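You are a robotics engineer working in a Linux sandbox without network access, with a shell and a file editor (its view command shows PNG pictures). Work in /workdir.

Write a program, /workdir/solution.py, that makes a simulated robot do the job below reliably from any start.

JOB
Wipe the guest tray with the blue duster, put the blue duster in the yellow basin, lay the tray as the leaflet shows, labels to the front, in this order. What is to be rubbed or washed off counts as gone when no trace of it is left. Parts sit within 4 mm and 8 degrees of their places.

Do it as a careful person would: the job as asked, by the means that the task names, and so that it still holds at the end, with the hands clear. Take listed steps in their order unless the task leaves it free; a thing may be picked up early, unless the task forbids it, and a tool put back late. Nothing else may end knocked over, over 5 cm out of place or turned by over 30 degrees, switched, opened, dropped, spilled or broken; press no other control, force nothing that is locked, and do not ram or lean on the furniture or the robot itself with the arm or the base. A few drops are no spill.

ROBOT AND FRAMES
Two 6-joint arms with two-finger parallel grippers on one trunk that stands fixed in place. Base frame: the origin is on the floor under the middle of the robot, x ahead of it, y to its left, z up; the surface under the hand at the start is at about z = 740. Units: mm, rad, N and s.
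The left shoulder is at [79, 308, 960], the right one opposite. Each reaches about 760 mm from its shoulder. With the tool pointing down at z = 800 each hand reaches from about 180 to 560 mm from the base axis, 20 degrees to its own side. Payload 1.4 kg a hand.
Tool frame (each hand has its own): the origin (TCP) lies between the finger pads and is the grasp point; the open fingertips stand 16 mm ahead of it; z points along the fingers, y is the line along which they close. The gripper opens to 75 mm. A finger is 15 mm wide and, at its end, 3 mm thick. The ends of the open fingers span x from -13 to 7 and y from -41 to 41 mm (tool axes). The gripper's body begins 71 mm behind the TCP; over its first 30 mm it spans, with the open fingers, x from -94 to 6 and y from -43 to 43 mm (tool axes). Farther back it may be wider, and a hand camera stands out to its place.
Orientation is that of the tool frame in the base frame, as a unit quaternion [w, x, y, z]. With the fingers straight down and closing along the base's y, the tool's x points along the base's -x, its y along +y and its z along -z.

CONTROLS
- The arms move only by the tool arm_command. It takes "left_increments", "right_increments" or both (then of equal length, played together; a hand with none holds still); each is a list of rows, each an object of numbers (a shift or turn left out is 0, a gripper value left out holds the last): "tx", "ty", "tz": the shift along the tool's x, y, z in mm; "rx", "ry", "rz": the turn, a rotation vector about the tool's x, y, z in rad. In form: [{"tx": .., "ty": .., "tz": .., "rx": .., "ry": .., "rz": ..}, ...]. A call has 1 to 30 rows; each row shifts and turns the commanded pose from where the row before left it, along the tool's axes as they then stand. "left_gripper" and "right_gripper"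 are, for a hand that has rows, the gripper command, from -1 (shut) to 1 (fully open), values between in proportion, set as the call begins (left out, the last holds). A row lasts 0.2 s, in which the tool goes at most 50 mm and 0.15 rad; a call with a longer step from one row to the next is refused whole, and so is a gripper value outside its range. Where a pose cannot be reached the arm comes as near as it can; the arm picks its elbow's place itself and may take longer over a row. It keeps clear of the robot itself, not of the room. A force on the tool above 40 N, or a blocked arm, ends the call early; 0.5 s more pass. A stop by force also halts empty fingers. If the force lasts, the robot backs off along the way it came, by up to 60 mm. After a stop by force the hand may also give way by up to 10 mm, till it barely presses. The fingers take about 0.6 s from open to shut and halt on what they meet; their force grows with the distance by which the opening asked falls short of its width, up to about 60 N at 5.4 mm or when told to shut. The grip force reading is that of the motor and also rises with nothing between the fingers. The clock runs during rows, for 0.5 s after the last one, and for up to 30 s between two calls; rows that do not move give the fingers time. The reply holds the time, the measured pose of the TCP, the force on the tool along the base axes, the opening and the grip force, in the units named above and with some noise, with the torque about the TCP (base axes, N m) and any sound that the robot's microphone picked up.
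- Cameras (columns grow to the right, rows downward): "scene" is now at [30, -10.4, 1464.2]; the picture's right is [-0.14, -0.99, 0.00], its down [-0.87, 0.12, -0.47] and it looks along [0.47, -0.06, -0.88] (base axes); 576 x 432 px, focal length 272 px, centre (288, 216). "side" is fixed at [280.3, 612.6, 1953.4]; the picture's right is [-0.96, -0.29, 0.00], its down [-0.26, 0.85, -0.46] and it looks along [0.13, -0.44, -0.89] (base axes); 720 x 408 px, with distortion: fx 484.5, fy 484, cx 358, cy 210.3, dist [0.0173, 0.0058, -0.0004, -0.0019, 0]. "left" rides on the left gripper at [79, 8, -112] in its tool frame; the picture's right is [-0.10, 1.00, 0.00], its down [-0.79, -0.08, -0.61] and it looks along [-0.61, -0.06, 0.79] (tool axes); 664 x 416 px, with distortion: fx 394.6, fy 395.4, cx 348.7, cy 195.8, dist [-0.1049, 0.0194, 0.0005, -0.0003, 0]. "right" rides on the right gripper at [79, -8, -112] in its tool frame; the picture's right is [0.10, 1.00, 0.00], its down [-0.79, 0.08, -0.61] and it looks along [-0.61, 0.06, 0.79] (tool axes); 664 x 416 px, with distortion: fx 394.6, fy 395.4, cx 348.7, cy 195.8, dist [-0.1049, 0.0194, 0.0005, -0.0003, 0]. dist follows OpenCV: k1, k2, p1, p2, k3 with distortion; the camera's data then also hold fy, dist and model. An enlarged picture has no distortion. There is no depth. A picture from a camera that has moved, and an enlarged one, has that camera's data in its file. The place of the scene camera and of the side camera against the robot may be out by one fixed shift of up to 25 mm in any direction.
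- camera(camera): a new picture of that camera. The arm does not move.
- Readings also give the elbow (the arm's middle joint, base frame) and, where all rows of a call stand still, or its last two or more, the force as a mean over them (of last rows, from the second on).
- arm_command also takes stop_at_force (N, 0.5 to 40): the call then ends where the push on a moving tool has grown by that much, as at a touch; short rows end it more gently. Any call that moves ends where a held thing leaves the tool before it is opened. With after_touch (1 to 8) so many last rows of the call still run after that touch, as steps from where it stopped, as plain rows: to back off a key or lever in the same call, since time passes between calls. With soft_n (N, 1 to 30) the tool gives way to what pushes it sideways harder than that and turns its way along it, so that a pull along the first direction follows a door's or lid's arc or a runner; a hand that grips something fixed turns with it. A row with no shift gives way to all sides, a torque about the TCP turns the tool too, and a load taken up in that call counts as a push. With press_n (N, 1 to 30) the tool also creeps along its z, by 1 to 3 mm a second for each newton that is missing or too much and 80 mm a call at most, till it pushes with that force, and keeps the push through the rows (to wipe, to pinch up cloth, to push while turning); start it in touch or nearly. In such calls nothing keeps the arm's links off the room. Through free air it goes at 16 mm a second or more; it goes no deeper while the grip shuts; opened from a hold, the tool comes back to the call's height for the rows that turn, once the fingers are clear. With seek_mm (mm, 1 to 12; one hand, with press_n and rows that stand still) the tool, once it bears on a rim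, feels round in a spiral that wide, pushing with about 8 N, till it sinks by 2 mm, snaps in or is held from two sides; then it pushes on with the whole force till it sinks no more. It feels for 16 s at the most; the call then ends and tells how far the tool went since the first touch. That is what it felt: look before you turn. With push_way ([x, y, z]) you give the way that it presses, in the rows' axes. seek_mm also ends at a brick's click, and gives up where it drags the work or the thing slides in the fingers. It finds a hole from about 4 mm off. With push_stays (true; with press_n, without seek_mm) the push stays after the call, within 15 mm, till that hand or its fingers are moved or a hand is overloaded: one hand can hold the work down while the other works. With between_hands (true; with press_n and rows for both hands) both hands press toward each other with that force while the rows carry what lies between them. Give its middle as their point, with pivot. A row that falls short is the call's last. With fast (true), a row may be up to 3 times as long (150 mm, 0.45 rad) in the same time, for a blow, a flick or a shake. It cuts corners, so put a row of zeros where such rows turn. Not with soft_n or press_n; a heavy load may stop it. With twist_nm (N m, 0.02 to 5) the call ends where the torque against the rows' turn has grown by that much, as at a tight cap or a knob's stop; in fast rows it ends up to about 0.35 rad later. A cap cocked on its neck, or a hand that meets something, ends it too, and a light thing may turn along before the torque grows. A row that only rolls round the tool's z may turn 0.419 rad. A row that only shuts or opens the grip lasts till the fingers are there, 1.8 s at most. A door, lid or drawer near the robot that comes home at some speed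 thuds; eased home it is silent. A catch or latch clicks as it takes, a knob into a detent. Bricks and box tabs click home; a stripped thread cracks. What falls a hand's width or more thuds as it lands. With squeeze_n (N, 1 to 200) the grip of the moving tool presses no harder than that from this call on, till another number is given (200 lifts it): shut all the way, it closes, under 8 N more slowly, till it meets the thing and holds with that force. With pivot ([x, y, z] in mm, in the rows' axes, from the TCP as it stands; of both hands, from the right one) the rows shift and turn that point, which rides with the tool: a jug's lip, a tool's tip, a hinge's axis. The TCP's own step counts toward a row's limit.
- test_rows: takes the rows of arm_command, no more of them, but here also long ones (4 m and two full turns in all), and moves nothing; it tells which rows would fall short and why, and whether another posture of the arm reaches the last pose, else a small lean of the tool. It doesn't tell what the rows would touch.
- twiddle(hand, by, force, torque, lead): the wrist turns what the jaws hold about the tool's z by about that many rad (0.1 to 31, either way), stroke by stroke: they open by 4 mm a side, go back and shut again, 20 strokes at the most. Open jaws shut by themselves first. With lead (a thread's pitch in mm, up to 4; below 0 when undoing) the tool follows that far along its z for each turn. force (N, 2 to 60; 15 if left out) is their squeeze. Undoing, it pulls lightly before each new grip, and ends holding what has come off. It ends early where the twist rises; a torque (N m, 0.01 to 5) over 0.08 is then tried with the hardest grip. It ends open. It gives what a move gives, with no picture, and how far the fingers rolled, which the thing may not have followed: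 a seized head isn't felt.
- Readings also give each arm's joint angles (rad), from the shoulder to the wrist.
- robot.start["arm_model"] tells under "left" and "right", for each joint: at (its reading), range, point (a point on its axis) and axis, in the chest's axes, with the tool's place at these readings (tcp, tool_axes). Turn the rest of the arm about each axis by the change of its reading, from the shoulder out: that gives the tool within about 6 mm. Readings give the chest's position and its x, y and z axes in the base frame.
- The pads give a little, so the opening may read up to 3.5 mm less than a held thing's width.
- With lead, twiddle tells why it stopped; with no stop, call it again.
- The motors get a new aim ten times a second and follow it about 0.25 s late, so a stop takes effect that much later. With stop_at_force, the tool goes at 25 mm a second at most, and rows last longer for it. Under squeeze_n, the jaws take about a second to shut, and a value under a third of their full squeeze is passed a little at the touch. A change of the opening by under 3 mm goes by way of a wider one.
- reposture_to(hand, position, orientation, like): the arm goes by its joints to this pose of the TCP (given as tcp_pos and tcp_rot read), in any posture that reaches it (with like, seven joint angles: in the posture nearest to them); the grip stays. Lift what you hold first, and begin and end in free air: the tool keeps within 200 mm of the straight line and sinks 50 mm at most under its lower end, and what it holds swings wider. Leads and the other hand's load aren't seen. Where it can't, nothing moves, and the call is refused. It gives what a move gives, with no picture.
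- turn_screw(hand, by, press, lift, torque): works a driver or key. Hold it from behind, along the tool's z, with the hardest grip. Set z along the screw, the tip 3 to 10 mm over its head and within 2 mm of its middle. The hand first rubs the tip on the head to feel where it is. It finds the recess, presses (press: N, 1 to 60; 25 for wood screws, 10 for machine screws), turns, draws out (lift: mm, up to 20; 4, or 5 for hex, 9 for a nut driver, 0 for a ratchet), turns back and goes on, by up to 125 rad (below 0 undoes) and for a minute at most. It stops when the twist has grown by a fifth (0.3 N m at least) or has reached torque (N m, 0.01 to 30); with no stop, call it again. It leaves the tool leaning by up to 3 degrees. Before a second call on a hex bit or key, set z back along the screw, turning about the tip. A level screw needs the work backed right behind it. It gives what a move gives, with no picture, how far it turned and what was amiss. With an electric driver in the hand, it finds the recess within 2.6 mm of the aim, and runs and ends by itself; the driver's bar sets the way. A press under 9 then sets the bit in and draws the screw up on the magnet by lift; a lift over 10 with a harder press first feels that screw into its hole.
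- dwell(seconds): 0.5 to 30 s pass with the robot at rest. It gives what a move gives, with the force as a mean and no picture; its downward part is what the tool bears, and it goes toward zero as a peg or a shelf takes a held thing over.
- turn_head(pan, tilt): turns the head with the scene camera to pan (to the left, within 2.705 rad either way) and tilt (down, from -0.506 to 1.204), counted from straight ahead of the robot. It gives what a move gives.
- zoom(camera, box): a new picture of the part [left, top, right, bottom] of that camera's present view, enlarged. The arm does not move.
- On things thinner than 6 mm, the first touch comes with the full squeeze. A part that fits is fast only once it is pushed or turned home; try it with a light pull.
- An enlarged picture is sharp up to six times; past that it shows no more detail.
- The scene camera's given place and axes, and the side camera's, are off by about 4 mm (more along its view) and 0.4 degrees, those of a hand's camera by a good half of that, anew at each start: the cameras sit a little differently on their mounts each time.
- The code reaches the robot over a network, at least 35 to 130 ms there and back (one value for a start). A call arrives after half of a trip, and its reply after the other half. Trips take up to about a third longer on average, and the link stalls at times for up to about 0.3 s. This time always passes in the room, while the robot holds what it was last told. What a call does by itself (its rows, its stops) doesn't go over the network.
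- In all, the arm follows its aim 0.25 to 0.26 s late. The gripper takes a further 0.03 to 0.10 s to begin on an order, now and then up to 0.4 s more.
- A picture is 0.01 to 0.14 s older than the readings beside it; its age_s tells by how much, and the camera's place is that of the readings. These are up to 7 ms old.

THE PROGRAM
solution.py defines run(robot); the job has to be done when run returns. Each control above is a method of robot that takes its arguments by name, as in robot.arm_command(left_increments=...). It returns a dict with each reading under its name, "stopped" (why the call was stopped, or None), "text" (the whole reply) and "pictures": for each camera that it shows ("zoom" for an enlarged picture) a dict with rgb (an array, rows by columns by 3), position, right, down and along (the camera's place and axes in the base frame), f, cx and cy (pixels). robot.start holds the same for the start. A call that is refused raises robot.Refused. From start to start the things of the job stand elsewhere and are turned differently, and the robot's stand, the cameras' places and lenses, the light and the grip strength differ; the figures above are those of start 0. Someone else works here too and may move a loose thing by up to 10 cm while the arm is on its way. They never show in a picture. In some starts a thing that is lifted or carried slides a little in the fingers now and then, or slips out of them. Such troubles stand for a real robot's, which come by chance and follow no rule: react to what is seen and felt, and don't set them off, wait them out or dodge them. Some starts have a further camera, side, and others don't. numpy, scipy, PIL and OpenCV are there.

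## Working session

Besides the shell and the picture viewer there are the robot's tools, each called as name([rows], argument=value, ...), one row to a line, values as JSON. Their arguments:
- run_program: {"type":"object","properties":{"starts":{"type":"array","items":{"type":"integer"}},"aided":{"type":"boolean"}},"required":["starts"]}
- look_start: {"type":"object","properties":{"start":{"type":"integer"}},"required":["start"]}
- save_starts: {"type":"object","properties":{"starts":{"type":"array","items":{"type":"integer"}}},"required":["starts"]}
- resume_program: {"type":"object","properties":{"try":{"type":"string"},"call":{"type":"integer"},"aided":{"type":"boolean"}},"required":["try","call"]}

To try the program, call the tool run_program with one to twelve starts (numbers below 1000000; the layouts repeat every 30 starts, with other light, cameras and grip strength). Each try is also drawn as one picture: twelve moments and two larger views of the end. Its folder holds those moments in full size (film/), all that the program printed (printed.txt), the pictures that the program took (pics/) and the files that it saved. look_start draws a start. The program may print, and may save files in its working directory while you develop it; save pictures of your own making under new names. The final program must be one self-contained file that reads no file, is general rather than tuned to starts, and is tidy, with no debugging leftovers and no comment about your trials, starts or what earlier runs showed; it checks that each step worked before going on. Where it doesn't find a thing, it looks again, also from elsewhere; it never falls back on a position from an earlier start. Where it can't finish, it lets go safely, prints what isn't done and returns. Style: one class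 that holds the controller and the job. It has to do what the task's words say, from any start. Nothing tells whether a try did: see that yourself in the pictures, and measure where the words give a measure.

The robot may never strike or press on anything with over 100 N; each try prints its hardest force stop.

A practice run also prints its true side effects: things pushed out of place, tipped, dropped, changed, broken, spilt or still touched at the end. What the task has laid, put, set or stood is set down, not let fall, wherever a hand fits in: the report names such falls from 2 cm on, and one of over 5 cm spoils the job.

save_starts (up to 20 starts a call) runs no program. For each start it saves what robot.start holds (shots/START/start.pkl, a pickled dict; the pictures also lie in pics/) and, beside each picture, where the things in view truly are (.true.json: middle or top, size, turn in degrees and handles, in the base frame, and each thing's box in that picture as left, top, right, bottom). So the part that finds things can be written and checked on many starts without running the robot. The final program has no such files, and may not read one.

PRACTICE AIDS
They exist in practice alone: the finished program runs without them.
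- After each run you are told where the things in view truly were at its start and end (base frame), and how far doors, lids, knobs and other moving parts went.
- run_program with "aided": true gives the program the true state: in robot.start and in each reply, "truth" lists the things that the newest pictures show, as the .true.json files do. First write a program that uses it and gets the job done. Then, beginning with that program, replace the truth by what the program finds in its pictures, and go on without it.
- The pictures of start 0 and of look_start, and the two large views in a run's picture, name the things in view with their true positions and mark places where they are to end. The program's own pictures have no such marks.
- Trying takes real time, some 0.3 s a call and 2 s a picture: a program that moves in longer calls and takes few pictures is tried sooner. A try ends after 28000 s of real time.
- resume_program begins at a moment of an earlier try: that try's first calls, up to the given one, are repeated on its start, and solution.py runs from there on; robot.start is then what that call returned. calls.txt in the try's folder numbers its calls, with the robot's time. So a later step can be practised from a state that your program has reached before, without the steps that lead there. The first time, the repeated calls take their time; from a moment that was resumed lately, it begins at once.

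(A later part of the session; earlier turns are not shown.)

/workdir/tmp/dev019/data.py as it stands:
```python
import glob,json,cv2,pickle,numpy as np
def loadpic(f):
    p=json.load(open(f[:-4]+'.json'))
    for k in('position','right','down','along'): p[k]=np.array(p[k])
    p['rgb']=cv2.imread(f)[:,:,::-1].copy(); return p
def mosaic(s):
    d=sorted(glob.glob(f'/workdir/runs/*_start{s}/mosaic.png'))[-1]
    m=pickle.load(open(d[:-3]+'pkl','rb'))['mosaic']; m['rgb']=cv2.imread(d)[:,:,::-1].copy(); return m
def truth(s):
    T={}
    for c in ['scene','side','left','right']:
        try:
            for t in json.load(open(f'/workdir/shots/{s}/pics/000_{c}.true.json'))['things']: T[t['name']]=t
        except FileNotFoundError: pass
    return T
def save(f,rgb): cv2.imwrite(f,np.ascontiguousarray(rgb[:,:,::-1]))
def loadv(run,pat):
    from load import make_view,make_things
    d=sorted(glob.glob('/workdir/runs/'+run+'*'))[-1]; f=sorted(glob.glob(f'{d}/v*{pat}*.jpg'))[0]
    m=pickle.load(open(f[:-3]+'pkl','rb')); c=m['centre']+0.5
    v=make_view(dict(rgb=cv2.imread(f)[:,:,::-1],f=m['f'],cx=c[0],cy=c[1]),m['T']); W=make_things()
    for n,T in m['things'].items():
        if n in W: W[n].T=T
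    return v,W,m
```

```bash
cd /workdir; for s in 7 13 14 15 16 17; do echo "=== $s"; python3 tmp/tr.py 020 $s | sed 's/<<ng left the tool; the commanded pose is now the measured one>>/<SLIP>/g' | cut -c1-260; done
```

```text
=== 7
S T[> )] P[aside] S 
105 CARTON RACK: T[lay L c1.2 w40 op64/52 tilt15] P[lay] OK[ 0.9 -0.9 -0 ] due [-0.9 -0.9] 0.1v027 
146 BOTTLE STAND: T[lay L c0.6 w52 op75/72 tilt0] P[lay] OK[0.2 0.1 0 ] due [ 0.1 -0.2] 0.1v033 
176 SOAP DISH: T[lay L c3.0 w58 op75/70 tilt25] P[lay] ixv036 P[lay] NOT[-5.8 2.2 0 ] due [2.2 5.8] 0.8v039 
210 SOAP DISH: T[lay L c2.7 w58 op75/70 tilt0] P[lay] OK[ 0.6 1.1 -0 ] due [ 1.1 -0.6] 0.5v044 
240 BACK COASTER: T[lay R c1.4 w60 op75/75 tilt5] P[lay] OK[-0.1 0.5 0 ] due [0.5 0.1] 0.2v050 
271 FRONT COASTER: T[lay R c7.3 w6 op30/26 tilt45] P[lay] OK[0.3 0.8 0 ] due [ 0.8 -0.3] 0.2v056 S 
305 VANITY KIT: T[aside R c4.1 w22 op46/42 tilt20] P[aside] NOT[-164.8 -203.8 -9 ] due [-202.3 165.8] 133.9v061 
331 VANITY KIT: T[lay L c0.6 w45 op69/65 tilt15] P[lay] E OK[1 0.8 0 ] due [ 0.7 -1.4] 0.1v067 
372 SHOWER CAP: T[aside L c3.5 w22 op46/42 tilt20] P[aside] NOT[ 34.1 -160.7 -5 ] due [-162.2 -31.2] 89.1v071 
396 SHOWER CAP: T[lay R c0.1 w22 op46/42 tilt5] P[lay] E OK[-0.9 -0 -0 ] due [-1.6 0.6] 0.4v077 
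433 DENTAL KIT: T[lay L c0.2 w22 op46/42 tilt15] P[lay] E OK[ 0.6 0.4 -0 ] due [0.3 0.7] 0.1v084 S 
484 CONDITIONER: V T[lay L c0.0 w35 op59/55 tilt0] P[lay] E NOT[0 0.7 0 ] due [ 0.2 -1.2] 0.7v093 
536 CONDITIONER: V OK[0.6 1.4 0 ] due [ 0.8 -1.5] 0.1v094 
543 SHOWER GEL: T[lay L c0.6 w35 op59/55 tilt5] P[lay] E OK[-0.1 0.6 0 ] due [ 0.2 -1.4] 0.4v101 
584 SHAMPOO: T[lay L c0.0 w35 op59/55 tilt0] P[lay] E OK[-0.3 0.6 0 ] due [ 0.1 -1 ] 0.3v108 
625 BODY LOTION: T[lay L c0.1 w35 op59/55 tilt10] P[lay] <SLIP> F(body lotionv110) 
641 BODY LOTION: S LYINGv111 V NOT[-371.6 38.9 7.9] due [ 41.2 370.3] 8.8v112 
657 BODY LOTION: V NOT[-371.7 38.6 7.9] due [ 40.9 370.4] 8.7v113 
665 BODY LOTION: V NOT[-371.4 38.5 7.9] due [ 40.8 370 ] 8.6v114 
673 BODY LOTION: V NOT[-371.4 38.3 7.9] due [ 40.6 370.1] 8.4v115 
681 BODY LOTION: V NOT[-371.5 38.2 7.9] due [ 40.6 370.1] 8.2v116 
689 BODY LOTION: V NOT[-371.4 38.2 7.9] due [ 40.6 370 ] 8.2v117 
697 BODY LOTION: V NOT[-371.2 38.3 7.9] due [ 40.6 369.9] 8.1v118 
705 BODY LOTION: V NOT[-371.1 38.1 7.9] due [ 40.5 369.8] 8.1v119 S 
719 SOAP: T[lay L c3.5 w38 op62/58 tilt20] P[lay] F(soapv126) sxv126 
755 SOAP: S F(soap dishv127) LYINGv127 V F(soapv128) sxv128 LYINGv131 V F(soapv132) sxv132 
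799 BACK GLASS: S V F(soapv134) sxv134 LYINGv139 T[lay R c0.4 w53 op75/73 tilt20] P[lay] E OK[1 0.5 0 ] due [0.9 0.2] 1.0v146 
887 FRONT GLASS: T[lay R c0.4 w53 op75/73 tilt15] P[lay] E OK[ 0.8 -0.7 0 ] due [ 0.3 -1.2] 1.7v153 S F(soapv154) V F(soapv155) sxv155 LYINGv157 
956 SOAP DISH: T[draw L c4.3 w4 op28/28 tilt29] Txv158 NOT[-553.5 -170.3 25 ] due [-164.8 555.2] 12.7v158 
962 SOAP DISH: T[draw L c4.3 w4 op28/28 tilt19] <<4. -7.  5.] F [-0.9, -0.8, 1.0] gap 28.2  heard: crash, thud>> F(soap dishv160) sxv160 Txv160 
972 SOAP DISH: S F(soapv161) LYINGv161 T[draw L c4.2 w4 op28/28 tilt19] F(soap dishv162) sxv162 Txv162 
987 SOAP DISH: S LYINGv163 V NOT[-671.5 396.5 25 ] due [403.1 667.5] 57.1v164 
1000 SOAP DISH: V NOT[-672.3 396.3 25 ] due [403 668.3] 58.3v165 
1007 SOAP DISH: V NOT[-672.3 396.3 25 ] due [403 668.3] 58.3v166 
1014 SOAP DISH: V NOT[-673.1 396.6 25 ] due [403.3 669.1] 58.5v167 S S S 
1037 BACK COVER: T[lay R c3.1 w59 op75/75 tilt30] P[lay] E E E OK[-0.3 0.7 -0 ] due [2 1.3] 0.1v178 
1093 FRONT COVER: T[lay R c2.1 w59 op75/75 tilt25] P[lay] E E ixv184 ex P[lay] E E ixv188 ex P[lay] E E ixv192 ex GIVEBACK NOT[228.2 282.1 -82.2] due [ 288.5 -220.3] 0.8v193 
1205 FRONT COVER: T[lay R c2.1 w59 op75/75 tilt25] P[lay] E OK[0.3 0.9 0 ] due [8.3 3.3] 0.2v200 S S S S
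=== 13
S T[> )] P[aside] S T[> )] P[aside] S T[> )] P[aside] S 
153 CARTON RACK: T[lay L c0.9 w40 op64/46 tilt0] P[lay] OK[ 1.4 1.5 -0 ] due [ 1.4 -1.5] 0.2v037 
187 BOTTLE STAND: T[lay L c0.6 w52 op75/72 tilt0] P[lay] OK[0.1 0.4 0 ] due [ 0.4 -0.1] 0.2v043 
217 SOAP DISH: T[aside L c9.5 w4 op28/24 tilt45] P[aside] NOT[-329.8 -112.3 -4 ] due [-93.2 335.7] 19.0v047 
241 SOAP DISH: T[lay L c1.1 w58 op75/70 tilt0] F(soap dishv049) sxv049 Txv049 
251 SOAP DISH: S T[lay L c1.1 w58 op75/70 tilt0] P[lay] OK[-0.8 1.8 0 ] due [1.8 0.7] 0.9v055 
281 BACK COASTER: T[lay R c1.3 w60 op75/75 tilt5] P[lay] OK[1.9 0.4 0 ] due [ 0.3 -1.9] 1.4v061 
319 FRONT COASTER: T[lay R c2.0 w60 op75/75 tilt15] F(front coasterv063) sxv063 Txv063 
330 FRONT COASTER: S T[lay R c1.9 w60 op75/75 tilt10] Txv066 NOT[221.7 276.6 -4 ] due [ 263.4 -237.2] 3.3v066 
353 FRONT COASTER: S F(front coasterv067) V F(front coasterv068) sxv068 
428 FRONT COASTER: S V F(front coasterv082) sxv082 
513 FRONT COASTER: S V F(front coasterv096) sxv096 <<1.   7. -10.] F [1.6, 0.7, -0.7] gap 75.1  heard: thud, thud>> 
599 FRONT COASTER: S 
607 FRONT COASTER: S 
612 FRONT COASTER: S 
617 FRONT COASTER: S S 
626 VANITY KIT: T[lay L c0.1 w22 op46/42 tilt10] P[lay] E E OK[1.1 0.5 0 ] due [ 1.7 -1.9] 0.2v122 
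692 SHOWER CAP: T[lay L c0.4 w22 op46/42 tilt5] P[lay] E OK[-1.6 -0.8 0 ] due [0.3 0.9] 0.2v129 
738 DENTAL KIT: T[lay L c1.0 w22 op46/42 tilt25] P[lay] E OK[ 0.5 -0.4 0 ] due [0.7 0.2] 0.6v136 S 
793 CONDITIONER: V T[lay L c0.0 w35 op59/55 tilt0] P[lay] E OK[1.1 0.6 0 ] due [ 0.1 -0.6] 0.5v145 
840 SHOWER GEL: V T[lay L c0.3 w35 op59/55 tilt0] P[lay] E OK[-0.4 -0.5 0 ] due [-0.8 1.2] 0.1v153 
888 SHAMPOO: T[lay L c0.0 w35 op59/55 tilt0] P[lay] E OK[-0.1 1 0 ] due [0.6 1.1] 0.2v159 
925 BODY LOTION: V T[lay L c0.6 w35 op59/55 tilt20] P[lay] E OK[-0.9 1.4 -0 ] due [1.5 1.4] 0.1v166 S 
974 SOAP: T[aside L c7.1 w38 op62/58 tilt35] P[aside] NOT[-329.8 -106.4 -8 ] due [-89.7 334.9] 132.1v171 
1000 SOAP: T[lay L c2.3 w38 op62/50 tilt0] P[lay] OK[ 1.2 -0.5 0 ] due [ 1.3 -0.2] 0.2v177 
1037 BACK GLASS: T[lay R c5.9 w53 op75/73 tilt55] P[lay] E F(back glassv185) sxv185 
1093 BACK GLASS: S OK[-0.2 0.7 0 ] due [1.8 0.1] 0.0v186 S S S S 
1121 BACK COVER: T[lay R c0.6 w59 op75/75 tilt0] P[lay] E OK[ 0.4 -0.7 0 ] due [-1.4 -0.9] 1.0v197 S S S S
=== 14
S T[> )] P[aside] S 
110 CARTON RACK: T[lay L c0.9 w40 op64/46 tilt0] P[lay] OK[2.4 1 0 ] due [ 0.9 -2.4] 0.2v027 
146 BOTTLE STAND: T[lay L c0.9 w52 op75/72 tilt5] P[lay] OK[-0.3 0.1 0 ] due [0.1 0.3] 0.0v033 
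178 SOAP DISH: T[lay L c1.4 w58 op75/70 tilt10] P[lay] ixv036 P[lay] OK[-1.6 1.2 0 ] due [1.3 1.6] 0.4v040 
222 BACK COASTER: T[lay R c1.2 w60 op75/75 tilt0] P[lay] OK[-0.4 0.3 -0 ] due [0.3 0.4] 2.4v046 
258 FRONT COASTER: T[lay R c8.5 w60 op75/75 tilt55] P[lay] NOT[-2.6 -1.6 0 ] due [-1.5 2.6] 0.3v052 
293 FRONT COASTER: T[lay R c2.7 w6 op30/26 tilt0] Txv053 OK[-2.3 -1.4 0 ] due [-1.3 2.4] 0.3v053 S 
305 VANITY KIT: T[lay L c0.8 w45 op69/65 tilt15] P[lay] E OK[-0.6 0.4 0 ] due [-0.1 -0.5] 0.6v061 
348 SHOWER CAP: V T[aside L c4.5 w22 op46/42 tilt25] P[aside] NOT[-239.8 19.8 -9 ] due [ 22.1 238.8] 29.8v066 
379 SHOWER CAP: T[lay L c0.5 w22 op46/42 tilt10] P[lay] E OK[-0.3 0.3 0 ] due [-0.8 -1.2] 0.0v073 
421 DENTAL KIT: T[lay L c0.5 w22 op46/42 tilt20] P[lay] E OK[ 1 0.8 -0 ] due [-1.3 -0.3] 0.1v082 S 
480 SOAP DISH: T[lay L c2.7 w58 op75/70 tilt0] Txv084 OK[-2.9 0.4 0 ] due [0.5 2.9] 0.3v084 S 
492 CONDITIONER: T[lay L c0.0 w35 op59/55 tilt0] P[lay] E OK[ 0.8 1.1 -0 ] due [-0.5 0.2] 0.0v095 
555 SHOWER GEL: T[lay L c0.0 w35 op59/55 tilt0] P[lay] E OK[0 1.3 0 ] due [-0.1 0 ] 0.3v103 
607 SHAMPOO: T[lay L c0.0 w35 op59/55 tilt0] P[lay] E OK[-0.7 0.5 -0 ] due [-1 -0.2] 0.2v109 
644 BODY LOTION: V T[lay L c0.9 w24 op48/44 tilt0] P[lay] E OK[-1.2 1.6 -0 ] due [0.3 0.8] 0.2v117 S 
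700 SOAP DISH: T[lay R c3.2 w4 op28/24 tilt5] Txv119 OK[-2.9 1.1 0 ] due [1.1 2.9] 0.6v119 S 
712 SOAP: T[lay L c2.3 w38 op62/58 tilt5] P[lay] OK[2.1 0.3 0 ] due [0.9 0.9] 0.3v126 
743 BACK GLASS: T[lay R c0.0 w53 op75/73 tilt0] P[lay] E OK[0.7 2.5 0 ] due [ 1.1 -0.2] 0.3v133 
786 FRONT GLASS: T[lay R c0.3 w53 op75/73 tilt10] P[lay] E OK[ 1.3 -0.1 0 ] due [ 0.6 -0.2] 2.4v141 S 
842 VANITY KIT: T[lay L c0.0 w22 op46/42 tilt0] P[lay] OK[ 0 -0.7 0 ] due [-0.3 1.2] 0.1v148 
878 CONDITIONER: T[lay L c0.0 w35 op59/55 tilt5] Txv149 NOT[0.6 0.8 0 ] due [9 0.1] 1.5v149 
885 CONDITIONER: S T[lay L c0.0 w35 op59/55 tilt5] Txv151 NOT[0.6 1 0 ] due [8.9 0 ] 2.3v151 
901 CONDITIONER: S T[lay L c0.0 w35 op59/55 tilt5] P[lay] OK[ 1 -0.8 0 ] due [ 0.5 -0.3] 0.2v160 
955 SHOWER GEL: T[lay L c0.0 w35 op59/55 tilt0] P[lay] OK[ 0.7 -0.6 0 ] due [ 0.9 -0.4] 0.2v167 
996 BODY LOTION: T[lay L c0.0 w35 op59/55 tilt0] P[lay] OK[ 0.2 -0.6 0 ] due [-0.6 0.3] 0.2v173 
1029 SOAP: V NOT[ 2.5 0.8 -0 ] due [9.8 0.3] 0.7v174 
1037 SOAP: V NOT[ 2.5 0.6 -0 ] due [9.8 0.4] 0.8v175 
1045 SOAP: V NOT[ 2.2 0.4 -0 ] due [9.7 0.3] 0.1v176 
1054 SOAP: V NOT[ 1.9 0.4 -0 ] due [9.6 0.3] 0.1v177 
1062 SOAP: V NOT[ 2 0.8 -0 ] due [9.6 0.4] 0.2v178 
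1070 SOAP: V NOT[ 2 0.4 -0 ] due [9.6 0.3] 0.2v179 
1078 SOAP: V NOT[ 1.9 -0.3 -0 ] due [9.5 0.2] 0.5v180 
1086 SOAP: V NOT[ 1.8 -0.4 -0 ] due [9.5 0.2] 0.6v181 
1094 BACK GLASS: T[lay L c0.0 w53 op75/73 tilt0] P[lay] OK[ 1.6 -1.6 0 ] due [0 0.8] 3.0v187 
1130 FRONT GLASS: T[lay L c0.0 w53 op75/73 tilt0] P[lay] E OK[ 0.8 -2.4 0 ] due [-1.8 -1 ] 0.9v195 S 
1181 BACK COVER: T[lay R c0.6 w59 op75/75 tilt0] P[lay] E OK[-0.5 0.1 0 ] due [0.5 1.7] 0.7v203 
1221 FRONT COVER: T[lay R c0.6 w59 op75/75 tilt0] P[lay] E E E ixv210 ex P[lay] E OK[ 0.3 -0.5 0 ] due [-2.7 -0.2] 0.2v215 S
=== 15
S T[> )] P[aside] S 
109 CARTON RACK: T[lay L c1.3 w40 op64/52 tilt10] P[aside] NOT[-382.6 -122.6 -4 ] due [-129.4 380.3] 13.6v025 
136 CARTON RACK: T[lay L c1.9 w40 op64/52 tilt10] P[lay] OK[-1.8 -2.2 0 ] due [-2.2 1.7] 0.1v031 
169 BOTTLE STAND: T[lay L c0.6 w52 op75/72 tilt0] P[lay] OK[-0.5 -0.4 0 ] due [-0.4 0.5] 0.1v037 
200 SOAP DISH: T[lay L c4.4 w4 op28/24 tilt30] P[lay] OK[-1 -1.2 0 ] due [-1.2 0.9] 0.2v043 
230 BACK COASTER: T[lay R c5.1 w60 op75/75 tilt40] P[lay] OK[0.4 0.1 0 ] due [ 0.1 -0.4] 0.5v049 
266 FRONT COASTER: T[lay R c3.4 w60 op75/75 tilt30] Txv051 NOT[ 55.3 263.8 -4 ] due [264.7 -50.6] 1.0v051 
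282 FRONT COASTER: S T[lay R c3.6 w60 op75/75 tilt30] Txv054 NOT[ 56.8 264.3 -4 ] due [265.3 -52.1] 1.0v054 
298 FRONT COASTER: S T[lay R c3.6 w60 op75/75 tilt30] Txv057 NOT[ 58 264 -4.] due [264.9 -53.3] 1.0v057 
316 FRONT COASTER: S T[lay R c3.5 w60 op75/75 tilt30] P[lay] NOT[ 2.8 -6.2 0 ] due [-6.1 -2.9] 0.7v064 
354 FRONT COASTER: T[lay R c2.8 w60 op75/75 tilt0] P[lay] OK[-0.6 0 0 ] due [0 0.6] 0.1v069 S 
381 VANITY KIT: V T[lay L c2.4 w45 op59/65 tilt20] P[lay] E E OK[1 2.4 0 ] due [ 2 -0.1] 0.1v079 
438 SHOWER CAP: V T[lay R c4.3 w22 op46/42 tilt45] P[lay] E NOT[-2.4 -0.4 0 ] due [-1.5 2.5] 0.3v087 
488 SHOWER CAP: T[lay R c0.8 w22 op46/42 tilt15] Txv088 OK[-0.2 -0.1 0 ] due [-0.9 0.5] 0.4v088 
496 DENTAL KIT: T[aside L c7.9 w22 op46/42 tilt65] P[aside] NOT[-113.6 -186.8 -9 ] due [-192 108.6] 166.8v092 
522 DENTAL KIT: T[lay L c0.2 w22 op46/42 tilt10] P[lay] E OK[ 0.7 -0.1 -0 ] due [0.8 0.5] 1.1v099 S 
568 CONDITIONER: T[lay L c0.2 w35 op59/55 tilt15] P[lay] E OK[ 1.5 0.5 -0 ] due [-0 0.] 0.7v107 
611 SHOWER GEL: T[lay L c3.9 w24 op48/44 tilt40] P[lay] E NOT[-0.1 1.7 0 ] due [2.6 1.5] 0.6v114 
656 SHOWER GEL: T[lay L c0.0 w35 op59/55 tilt5] Txv115 OK[1.1 0.6 0 ] due [1.8 1.4] 0.5v115 
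662 SHAMPOO: V T[lay L c0.0 w35 op59/55 tilt0] P[lay] E OK[ 0.5 0.4 -0 ] due [0.6 0.6] 0.0v124 
716 BODY LOTION: T[lay L c1.1 w35 op59/55 tilt25] F(body lotionv126) sxv126 Txv126 
727 BODY LOTION: S T[lay L c1.1 w35 op59/55 tilt25] P[lay] E OK[2.5 0 0 ] due [0.9 0.1] 0.2v137 S 
804 SOAP: T[lay L c2.0 w38 op62/58 tilt0] P[lay] OK[1.6 0.4 0 ] due [-0.6 -0.4] 0.5v144 
836 BACK GLASS: T[lay R c1.7 w53 op75/73 tilt30] P[lay] E OK[0.5 2.4 0 ] due [ 2 -1.5] 2.6v153 
896 FRONT GLASS: T[lay R c4.6 w53 op75/73 tilt45] P[lay] E NOT[6.3 3.6 0 ] due [ 2.6 -8.3] 5.3v163 
963 FRONT GLASS: T[lay R c0.0 w53 op75/73 tilt0] P[lay] OK[-1.1 0.9 0 ] due [0.3 1.5] 3.5v168 S 
996 BACK COVER: T[lay R c0.7 w59 op75/75 tilt5] Txv171 NOT[359.3 65.9 -82.2] due [ 74.8 -358.6] 1.0v171 
1012 BACK COVER: S T[lay R c0.7 w59 op75/75 tilt5] P[lay] E OK[ 0.3 -0.4 0 ] due [-0.8 -0.5] 0.0v178 
1058 FRONT COVER: V NOT[160.4 408.7 -82.2] due [ 411.9 -151.5] 1.0v179 
1065 FRONT COVER: V NOT[160.8 408.6 -82.2] due [ 411.8 -151.9] 1.0v180 
1072 FRONT COVER: V NOT[161.3 408.5 -82.2] due [ 411.7 -152.4] 1.0v181 
1079 FRONT COVER: V NOT[161.2 407.4 -82.2] due [ 410.6 -152.3] 1.0v182 
1086 FRONT COVER: V NOT[161.5 407.6 -82.2] due [ 410.8 -152.6] 1.0v183 
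1093 FRONT COVER: V NOT[161.6 408.2 -82.2] due [ 411.4 -152.7] 1.0v184 
1100 FRONT COVER: V NOT[161.6 407.7 -82.2] due [ 410.9 -152.7] 1.0v185 
1107 FRONT COVER: V NOT[161.6 407.9 -82.2] due [ 411.1 -152.7] 1.0v186 
1114 FRONT COVER: V NOT[161.6 407 -82.2] due [ 410.2 -152.7] 1.0v187 S
=== 16
S T[> )] P[aside] S T[> )] P[aside] S T[> )] P[aside] S 
156 CARTON RACK: T[lay L c3.5 w40 op64/52 tilt35] P[lay] OK[-0.8 -1 -0 ] due [-1 0.8] 0.1v037 
189 BOTTLE STAND: T[lay L c0.6 w52 op75/72 tilt0] Txv039 NOT[-325.1 -157.3 -4 ] due [-159.5 324.1] 8.6v039 
199 BOTTLE STAND: T[lay L c0.6 w52 op75/72 tilt0] P[lay] OK[-1.9 0.9 0 ] due [0.9 1.9] 0.2v045 
234 SOAP DISH: T[lay L c1.1 w58 op75/70 tilt0] P[lay] OK[-0.1 0.6 0 ] due [0.6 0.1] 0.7v051 
266 BACK COASTER: T[lay R c1.2 w60 op75/75 tilt0] P[lay] OK[-0.8 0.8 0 ] due [0.8 0.8] 1.0v057 
301 FRONT COASTER: T[lay R c6.4 w60 op75/75 tilt45] Txv059 NOT[163 393.1 -4 ] due [ 394.2 -160.5] 0.4v059 
317 FRONT COASTER: S F(front coasterv060) T[lay R c8.1 w6 op30/26 tilt50] P[lay] OK[-0.3 1.3 -0 ] due [1.3 0.3] 0.1v066 S 
370 BOTTLE STAND: T[lay L c1.8 w52 op75/72 tilt0] Txv068 OK[1.2 1.3 0 ] due [ 1.3 -1.2] 0.4v068 S 
383 BOTTLE STAND: T[lay L c1.9 w52 op75/72 tilt0] Txv070 OK[1.3 0.8 0 ] due [ 0.8 -1.3] 0.7v070 S 
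396 BOTTLE STAND: T[lay L c1.9 w52 op75/72 tilt0] Txv072 OK[1.3 1.1 0 ] due [ 1.1 -1.3] 0.1v072 S 
409 BOTTLE STAND: T[lay L c1.9 w52 op75/72 tilt0] Txv074 OK[1.4 1.1 0 ] due [ 1.1 -1.4] 0.2v074 
416 VANITY KIT: V T[lay L c0.1 w22 op46/42 tilt10] P[lay] E E E OK[1.5 0.8 0 ] due [-0.7 -0 ] 0.2v085 
493 SHOWER CAP: T[lay L c0.0 w22 op46/42 tilt0] P[lay] E E E E OK[-0.1 -0.8 -0 ] due [-0.2 1.2] 0.1v097 
587 DENTAL KIT: T[lay L c0.1 w22 op46/42 tilt10] P[lay] E OK[ 1.3 -0.8 0 ] due [0.6 0.6] 0.1v104 S 
634 FRONT COASTER: T[lay R c2.7 w6 op30/26 tilt0] Txv106 OK[2.4 1.5 0 ] due [ 1.5 -2.4] 0.1v106 S 
647 CONDITIONER: V T[lay L c0.0 w35 op59/55 tilt0] P[lay] E P[lay] E P[lay] ixv127 P[aside] NOT[-350.7 -169.6 -9 ] due [-165.9 346.1] 177.2v129 
794 CONDITIONER: T[lay L c0.0 w35 op59/55 tilt0] P[lay] E ixv134 ex P[lay] E P[lay] E P[aside] NOT[-318.1 -173.1 -9 ] due [-140.3 333.4] 171.6v150 
947 CONDITIONER: T[lay L c0.0 w35 op59/55 tilt0] P[lay] E ixv155 P[lay] ixv156 P[lay] E P[aside] NOT[-335.1 -185.8 -9 ] due [-141.2 345.6] 122.6v165 
1059 CONDITIONER: T[lay L c0.0 w35 op59/55 tilt0] P[lay] E ixv170 ex P[lay] E E ixv174 ex P[aside] ixv175 P[aside] S 
1156 BOTTLE STAND: T[lay L c3.0 w52 op66/72 tilt0] P[lay] ixv183 P[lay] F(bottle standv186) sxv186 
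1202 BOTTLE STAND: S V OK[2 1.2 0 ] due [ 1.2 -2 ] 0.6v188 
1216 CONDITIONER: T[lay L c0.0 w35 op59/55 tilt0] P[lay] E P[lay] E ixv200 S P[lay] E ixv204 ex P[aside] NOT[-349.8 -151.1 -9 ] due [-156.3 346.4] 79.7v206 
1343 CONDITIONER: T[lay L c0.0 w35 op59/55 tilt0] P[lay] E ixv211 ex P[lay] E P[lay] E P[aside] NOT[-327.5 -145.3 -9 ] due [-143.2 328.5] 166.1v227 
1502 CONDITIONER: V T[lay L c0.0 w35 op59/55 tilt0] P[lay] E E E P[lay] ixv244 P[lay] E E ixv248 ex P[aside] NOT[-343.5 -172.8 -9 ] due [-144.7 352.8] 137.2v250 
1680 CONDITIONER: V T[lay L c0.0 w35 op59/55 tilt0] P[lay] E E E F(conditionerv263) sxv263 
1794 CONDITIONER: S F(bottle standv264) V
=== 17
S T[> )] P[aside] S T[> )] P[aside] S T[> )] P[aside] S 
155 CARTON RACK: T[lay L c0.9 w40 op64/46 tilt0] P[lay] OK[ 0.6 -1.1 0 ] due [-1.1 -0.5] 0.3v037 
184 BOTTLE STAND: T[lay L c0.6 w52 op75/72 tilt0] P[lay] OK[0.2 0.8 0 ] due [ 0.8 -0.2] 0.1v043 
215 SOAP DISH: T[lay L c3.0 w4 op28/24 tilt15] P[lay] OK[-0.3 -1.2 -0 ] due [-1.2 0.4] 0.1v049 
246 BACK COASTER: T[lay R c2.7 w6 op30/26 tilt20] P[lay] OK[ 0.7 -0.1 -0 ] due [-0.2 -0.7] 1.8v055 
281 FRONT COASTER: T[aside R c15.7 w6 op30/26 tilt55] Txv056 NOT[312.6 481.8 -4 ] due [ 458 -346.6] 4.1v056 
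288 FRONT COASTER: T[aside R c15.2 w6 op30/26 tilt56] Txv056 NOT[312.6 481.8 -4 ] due [ 458 -346.6] 4.1v056 
295 FRONT COASTER: T[aside R c15.2 w6 op30/26 tilt56] P[aside] P[aside] P[aside] P[aside] P[aside] P[aside] GIVEBACK <<2.] F [0.8, -0.9, 0.8] gap 19.2  heard: thud stops so far: 6>> NOT[312.1 482.6 -4 ] due [ 458.8 -346.1] 4.1v059 
339 FRONT COASTER: T[aside R c15.4 w6 op30/26 tilt55] F(front coasterv060) sxv060 Txv060 
347 FRONT COASTER: S V F(front coasterv062) sxv062 
426 FRONT COASTER: S V F(front coasterv076) sxv076 
503 FRONT COASTER: S V F(front coasterv090) sxv090 
583 FRONT COASTER: S 
593 FRONT COASTER: S S 
608 CARTON RACK: T[lay L c1.6 w40 op64/46 tilt0] P[lay] OK[0.4 0.7 0 ] due [ 0.7 -0.5] 0.0v110 S 
643 VANITY KIT: T[lay L c0.0 w22 op46/42 tilt0] P[lay] E OK[-0.1 -0.3 -0 ] due [ 0.3 -1 ] 0.5v117 
683 SHOWER CAP: T[aside L c4.9 w22 op46/42 tilt35] P[aside] NOT[-345.5 -237.4 -9 ] due [-211.7 360.3] 10.9v121 
710 SHOWER CAP: T[lay L c0.2 w22 op46/42 tilt5] P[lay] E E OK[-0.6 0.3 0 ] due [ 0.8 -0.4] 0.2v128 
758 DENTAL KIT: T[lay L c0.5 w22 op46/42 tilt20] P[lay] E E OK[-1.3 0.5 -0 ] due [1.5 1.5] 0.2v138 S 
834 CONDITIONER: T[lay L c0.0 w35 op59/55 tilt5] P[lay] E OK[-0.1 -0.1 0 ] due [0.3 0.7] 0.8v146 
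876 SHOWER GEL: V T[lay L c0.0 w35 op59/55 tilt0] P[lay] E OK[0.2 0.6 0 ] due [1.4 0.5] 0.2v154 
926 SHAMPOO: T[lay L c0.2 w35 op59/55 tilt15] P[lay] E OK[-0.1 -0.2 0 ] due [0.9 0.5] 0.7v160 
962 BODY LOTION: V T[lay L c0.1 w35 op59/55 tilt10] P[lay] E OK[ 1.3 -0.5 0 ] due [ 0.8 -0.6] 0.2v168 S 
1022 DENTAL KIT: T[lay L c0.0 w22 op46/42 tilt0] Txv170 OK[ 0 0.3 -0 ] due [ 1.8 -0.1] 0.3v170 S 
1039 SOAP: T[aside L c9.5 w58 op75/75 tilt50] P[aside] NOT[-280.8 -68.8 -8 ] due [-49.6 285.8] 168.5v175 
1066 SOAP: T[lay L c2.0 w38 op62/58 tilt0] P[lay] OK[0 1.5 0 ] due [ 0 -0.1] 0.8v181 
1102 BACK GLASS: T[lay R c0.8 w53 op75/73 tilt20] P[lay] E OK[-1.1 -0.4 -0 ] due [ 0.5 -0.1] 0.3v187 S S S S 
1165 BACK COVER: T[lay R c3.6 w59 op75/75 tilt35] P[lay] E E ixv197 ex P[lay] E OK[0.6 0.2 0 ] due [ 2.8 -1.1] 1.1v202 S S S S
```

```bash
cd /workdir; cat tmp/det.py | head -30; cat dev/views.py dev/load.py; python3 - <<'E'
import pickle,glob
f=sorted(glob.glob('/workdir/runs/020_start14/v141*.pkl'))[0]
m=pickle.load(open(f,'rb'))
for k,v in m['truth'].items(): print(k,v)
f=sorted(glob.glob('/workdir/runs/020_start14/v142*.pkl'))[0]
m=pickle.load(open(f,'rb'))
print(f)
for k,v in m['truth'].items(): print(k,v)
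E
```

```text
from load import *
NAME={'guest tray':'tray','teak bottle stand':'bottle stand','teak carton rack':'carton rack','dental kit carton':'dental kit','vanity kit carton':'vanity kit','shower cap carton':'shower cap','grey soap dish':'soap dish','wrapped guest soap':'soap','teak coaster':'coaster','tooth glass':'glass','shampoo miniature':'shampoo','conditioner miniature':'conditioner','shower gel miniature':'shower gel','body lotion miniature':'body lotion','basin':'basin'}
def survey(s):
    m=mosaic(s); v=make_view(m,shifted(given_pose(m),[0,0,0])); W=make_things(); t0=time.time()
    maps=colour_maps(v); find_tray(v,maps,W['tray']); t1=time.time()
    known=lambda:[t for t in W.values() if t.T is not None]
    find_leaflet(v,W['leaflet']); find(v,maps,[W['basin']],known()); t2=time.time()
    find(v,maps,[t for t in W.values() if t.T is None and t.name not in ('leaflet','duster')],known()); t3=time.time()
    return v,W,(t1-t0,t2-t1,t3-t2)
def compare(s,W):
    A=[];B=[];N=[];Y=[]
    for n,t in truth(s).items():
        if n not in NAME: continue
        c=np.array(t.get('centre',t.get('top'))[:2]); C=[o for o in W.values() if (o.name==NAME[n] or NAME[n] in('coaster','glass') and NAME[n] in o.name) and o.T is not None]
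        if not C: continue
        o=min(C,key=lambda o:np.linalg.norm(o.T[:2,3]-c)); A.append(o.T[:2,3]);B.append(c);N.append(o.name);Y.append(0 if o.shape.turns==ROUND else np.degrees(wrap(heading(o.T)-np.radians(t['yaw']),np.pi)))
    A=np.array(A);B=np.array(B); d=B-A; ok=np.linalg.norm(d-np.median(d,0),axis=1)<12
    a=A-A[ok].mean(0); b=B-B[ok].mean(0); z=((b[ok]@[1,1j])*np.conj(a[ok]@[1,1j])).sum(); e=np.abs((b@[1,1j])-(a@[1,1j])*z/abs(z))
    return 'shift %s scale %.4f rms %.1f'%(np.median(d,0).round(),abs(z)/(a[ok]**2).sum(),np.sqrt((e[ok]**2).mean())),[(n,round(x,1),round(y)) for n,x,y in zip(N,e.tolist(),Y) if x>2.5 or abs(y)>2.5]
if __name__=='__main__':
  for s in map(int,sys.argv[1:]):
    v,W,t=survey(s); print(s,round(sum(t)),'missing',[o.name for o in W.values() if o.T is None and o.name!='duster'],*compare(s,W),flush=True)
    pickle.dump((v.T,{n:(o.T,getattr(o,'info',None)) for n,o in W.items()}),open(f'/workdir/tmp/w{s}.pkl','wb'))
from load import *
import json,re
def load_view(f):
    m=pickle.load(open(f[:-3]+'pkl','rb')); c=m['centre']+0.5
    v=make_view(dict(rgb=cv2.imread(f)[:,:,::-1],f=m['f'],cx=c[0],cy=c[1]),m['T']); W=make_things()
    for n,T in m['things'].items(): W[n].T=T
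    held=m.get('held'); st=[t for t in W.values() if t.T is not None and t.name!=held]
    if 'tool' in m:
        v.blinds.append(Record(T=m['tool'],shape=hand_shape(m['gap'])))
    v.screens=st+v.blinds
    if held:
        W[held].T=m['tool']@m['grip']; v.screens.append(Record(T=W[held].T,shape=W[held].shape))
    return v,W,m,st
def hand_views(d):
    """file, arm, given camera pose, lag"""
    J=[json.load(open(f)) for f in sorted(glob.glob(d+'/pics/*_zoom.json'),key=lambda f:int(os.path.basename(f).split('_')[0]))]
    J=[j for j in J if j['f']<600]; out=[]; lag={}; held=None
    for l in open(d+'/trace.txt'):
        m=re.match(r'  #\d+ [\d.]+ arm .*(left|right)_in?=.* lag \[([^]]*)\]',l)
        if m: lag[m.group(1)]=np.array(m.group(2).split(),float)
        m=re.match(r'  look (v\d+_(left|right)\S*) ',l)
        if m: out.append((f'{d}/{m.group(1)}.jpg',m.group(2),given_pose(J[len(out)]),lag.get(m.group(2),np.zeros(6))))
    assert len(out)==len(J),(len(out),len(J))
    return out
import os,sys,pickle
sys.path.insert(0,'/workdir/dev')
for _f in ('geom','shapes','parts','vision','detect','labels','cloth','arm','track','plan','viz'):
    if os.path.exists(f'/workdir/dev/{_f}.py'): exec(compile(open(f'/workdir/dev/{_f}.py').read(),f'/workdir/dev/{_f}.py','exec'))
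from data import *
np.set_printoptions(precision=2,suppress=True,linewidth=200)
blue duster {'name': 'blue duster', 'centre': [288.0, -315.0, 752.0], 'corners': [[339.0, -364.0, 756.0], [330.0, -262.0, 752.0], [233.0, -277.0, 745.0], [242.0, -365.0, 746.0]], 'top_z': 767.0}
guest tray {'name': 'guest tray', 'centre': [345.0, 69.0, 750.0], 'size': [354.0, 258.0, 20.0], 'yaw': -91.0, 'tilt': 0, 'foot_top_z': [740.0, 760.0]}
basin {'name': 'basin', 'top': [290.0, -313.0, 744.0], 'size': [184.0, 164.0], 'yaw': -88.0}
teak bottle stand {'name': 'teak bottle stand', 'centre': [347.0, 128.0, 756.0], 'size': [192.0, 52.0, 24.0], 'yaw': -91.0, 'tilt': 0, 'foot_top_z': [744.0, 768.0]}
shampoo miniature {'name': 'shampoo miniature', 'centre': [348.0, 196.0, 797.0], 'size': [35.0, 35.0, 95.0], 'yaw': -91.0, 'tilt': 0, 'foot_top_z': [750.0, 845.0]}
conditioner miniature {'name': 'conditioner miniature', 'centre': [348.0, 151.0, 797.0], 'size': [35.0, 35.0, 95.0], 'yaw': -92.0, 'tilt': 0, 'foot_top_z': [750.0, 845.0]}
shower gel miniature {'name': 'shower gel miniature', 'centre': [347.0, 106.0, 797.0], 'size': [35.0, 35.0, 95.0], 'yaw': -92.0, 'tilt': 0, 'foot_top_z': [750.0, 845.0]}
body lotion miniature {'name': 'body lotion miniature', 'centre': [346.0, 60.0, 797.0], 'size': [35.0, 35.0, 95.0], 'yaw': -90.0, 'tilt': 0, 'foot_top_z': [750.0, 845.0]}
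teak carton rack {'name': 'teak carton rack', 'centre': [430.0, 127.0, 759.0], 'size': [192.0, 40.0, 30.0], 'yaw': -91.0, 'tilt': 0, 'foot_top_z': [744.0, 774.0]}
dental kit carton {'name': 'dental kit carton', 'centre': [431.0, 186.0, 800.0], 'size': [45.0, 22.0, 100.0], 'yaw': -91.0, 'tilt': 0, 'foot_top_z': [750.0, 850.0]}
vanity kit carton {'name': 'vanity kit carton', 'centre': [429.0, 127.0, 787.0], 'size': [45.0, 22.0, 75.0], 'yaw': -91.0, 'tilt': 0, 'foot_top_z': [750.0, 825.0]}
shower cap carton {'name': 'shower cap carton', 'centre': [430.0, 67.0, 787.0], 'size': [45.0, 22.0, 75.0], 'yaw': -91.0, 'tilt': 0, 'foot_top_z': [750.0, 825.0]}
grey soap dish {'name': 'grey soap dish', 'centre': [272.0, 132.0, 753.0], 'size': [86.0, 58.0, 18.0], 'yaw': -92.0, 'tilt': 0, 'foot_top_z': [744.0, 762.0]}
wrapped guest soap {'name': 'wrapped guest soap', 'centre': [272.0, 130.0, 759.0], 'size': [58.0, 38.0, 22.0], 'yaw': -91.0, 'tilt': 0, 'foot_top_z': [748.0, 770.0]}
teak coaster {'name': 'teak coaster', 'centre': [392.0, -49.0, 752.0], 'size': [60.0, 60.0, 16.0], 'yaw': 77.0, 'tilt': 0, 'foot_top_z': [744.0, 760.0]}
tooth glass {'name': 'tooth glass', 'centre': [298.0, -48.0, 793.0], 'size': [54.0, 53.0, 85.0], 'yaw': -32.0, 'tilt': 0, 'foot_top_z': [750.0, 835.0]}
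/workdir/runs/020_start14/v142_scene.pkl
blue duster {'name': 'blue duster', 'centre': [288.0, -315.0, 752.0], 'corners': [[339.0, -364.0, 756.0], [330.0, -262.0, 752.0], [233.0, -277.0, 745.0], [242.0, -365.0, 746.0]], 'top_z': 767.0}
guest tray {'name': 'guest tray', 'centre': [345.0, 69.0, 750.0], 'size': [354.0, 258.0, 20.0], 'yaw': -91.0, 'tilt': 0, 'foot_top_z': [740.0, 760.0]}
basin {'name': 'basin', 'top': [290.0, -313.0, 744.0], 'size': [184.0, 164.0], 'yaw': -88.0}
teak bottle stand {'name': 'teak bottle stand', 'centre': [347.0, 128.0, 756.0], 'size': [192.0, 52.0, 24.0], 'yaw': -91.0, 'tilt': 0, 'foot_top_z': [744.0, 768.0]}
shampoo miniature {'name': 'shampoo miniature', 'centre': [348.0, 196.0, 797.0], 'size': [35.0, 35.0, 95.0], 'yaw': -91.0, 'tilt': 0, 'foot_top_z': [750.0, 845.0]}
conditioner miniature {'name': 'conditioner miniature', 'centre': [348.0, 151.0, 797.0], 'size': [35.0, 35.0, 95.0], 'yaw': -92.0, 'tilt': 0, 'foot_top_z': [750.0, 845.0]}
shower gel miniature {'name': 'shower gel miniature', 'centre': [347.0, 106.0, 797.0], 'size': [35.0, 35.0, 95.0], 'yaw': -92.0, 'tilt': 0, 'foot_top_z': [750.0, 845.0]}
body lotion miniature {'name': 'body lotion miniature', 'centre': [346.0, 60.0, 797.0], 'size': [35.0, 35.0, 95.0], 'yaw': -90.0, 'tilt': 0, 'foot_top_z': [750.0, 845.0]}
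teak carton rack {'name': 'teak carton rack', 'centre': [430.0, 127.0, 759.0], 'size': [192.0, 40.0, 30.0], 'yaw': -91.0, 'tilt': 0, 'foot_top_z': [744.0, 774.0]}
dental kit carton {'name': 'dental kit carton', 'centre': [431.0, 186.0, 800.0], 'size': [45.0, 22.0, 100.0], 'yaw': -91.0, 'tilt': 0, 'foot_top_z': [750.0, 850.0]}
vanity kit carton {'name': 'vanity kit carton', 'centre': [429.0, 127.0, 787.0], 'size': [45.0, 22.0, 75.0], 'yaw': -91.0, 'tilt': 0, 'foot_top_z': [750.0, 825.0]}
shower cap carton {'name': 'shower cap carton', 'centre': [430.0, 67.0, 787.0], 'size': [45.0, 22.0, 75.0], 'yaw': -91.0, 'tilt': 0, 'foot_top_z': [750.0, 825.0]}
grey soap dish {'name': 'grey soap dish', 'centre': [272.0, 132.0, 753.0], 'size': [86.0, 58.0, 18.0], 'yaw': -92.0, 'tilt': 0, 'foot_top_z': [744.0, 762.0]}
wrapped guest soap {'name': 'wrapped guest soap', 'centre': [272.0, 130.0, 759.0], 'size': [58.0, 38.0, 22.0], 'yaw': -91.0, 'tilt': 0, 'foot_top_z': [748.0, 770.0]}
teak coaster {'name': 'teak coaster', 'centre': [392.0, -49.0, 752.0], 'size': [60.0, 60.0, 16.0], 'yaw': 77.0, 'tilt': 0, 'foot_top_z': [744.0, 760.0]}
tooth glass {'name': 'tooth glass', 'centre': [298.0, -48.0, 793.0], 'size': [54.0, 53.0, 85.0], 'yaw': -32.0, 'tilt': 0, 'foot_top_z': [750.0, 835.0]}
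```

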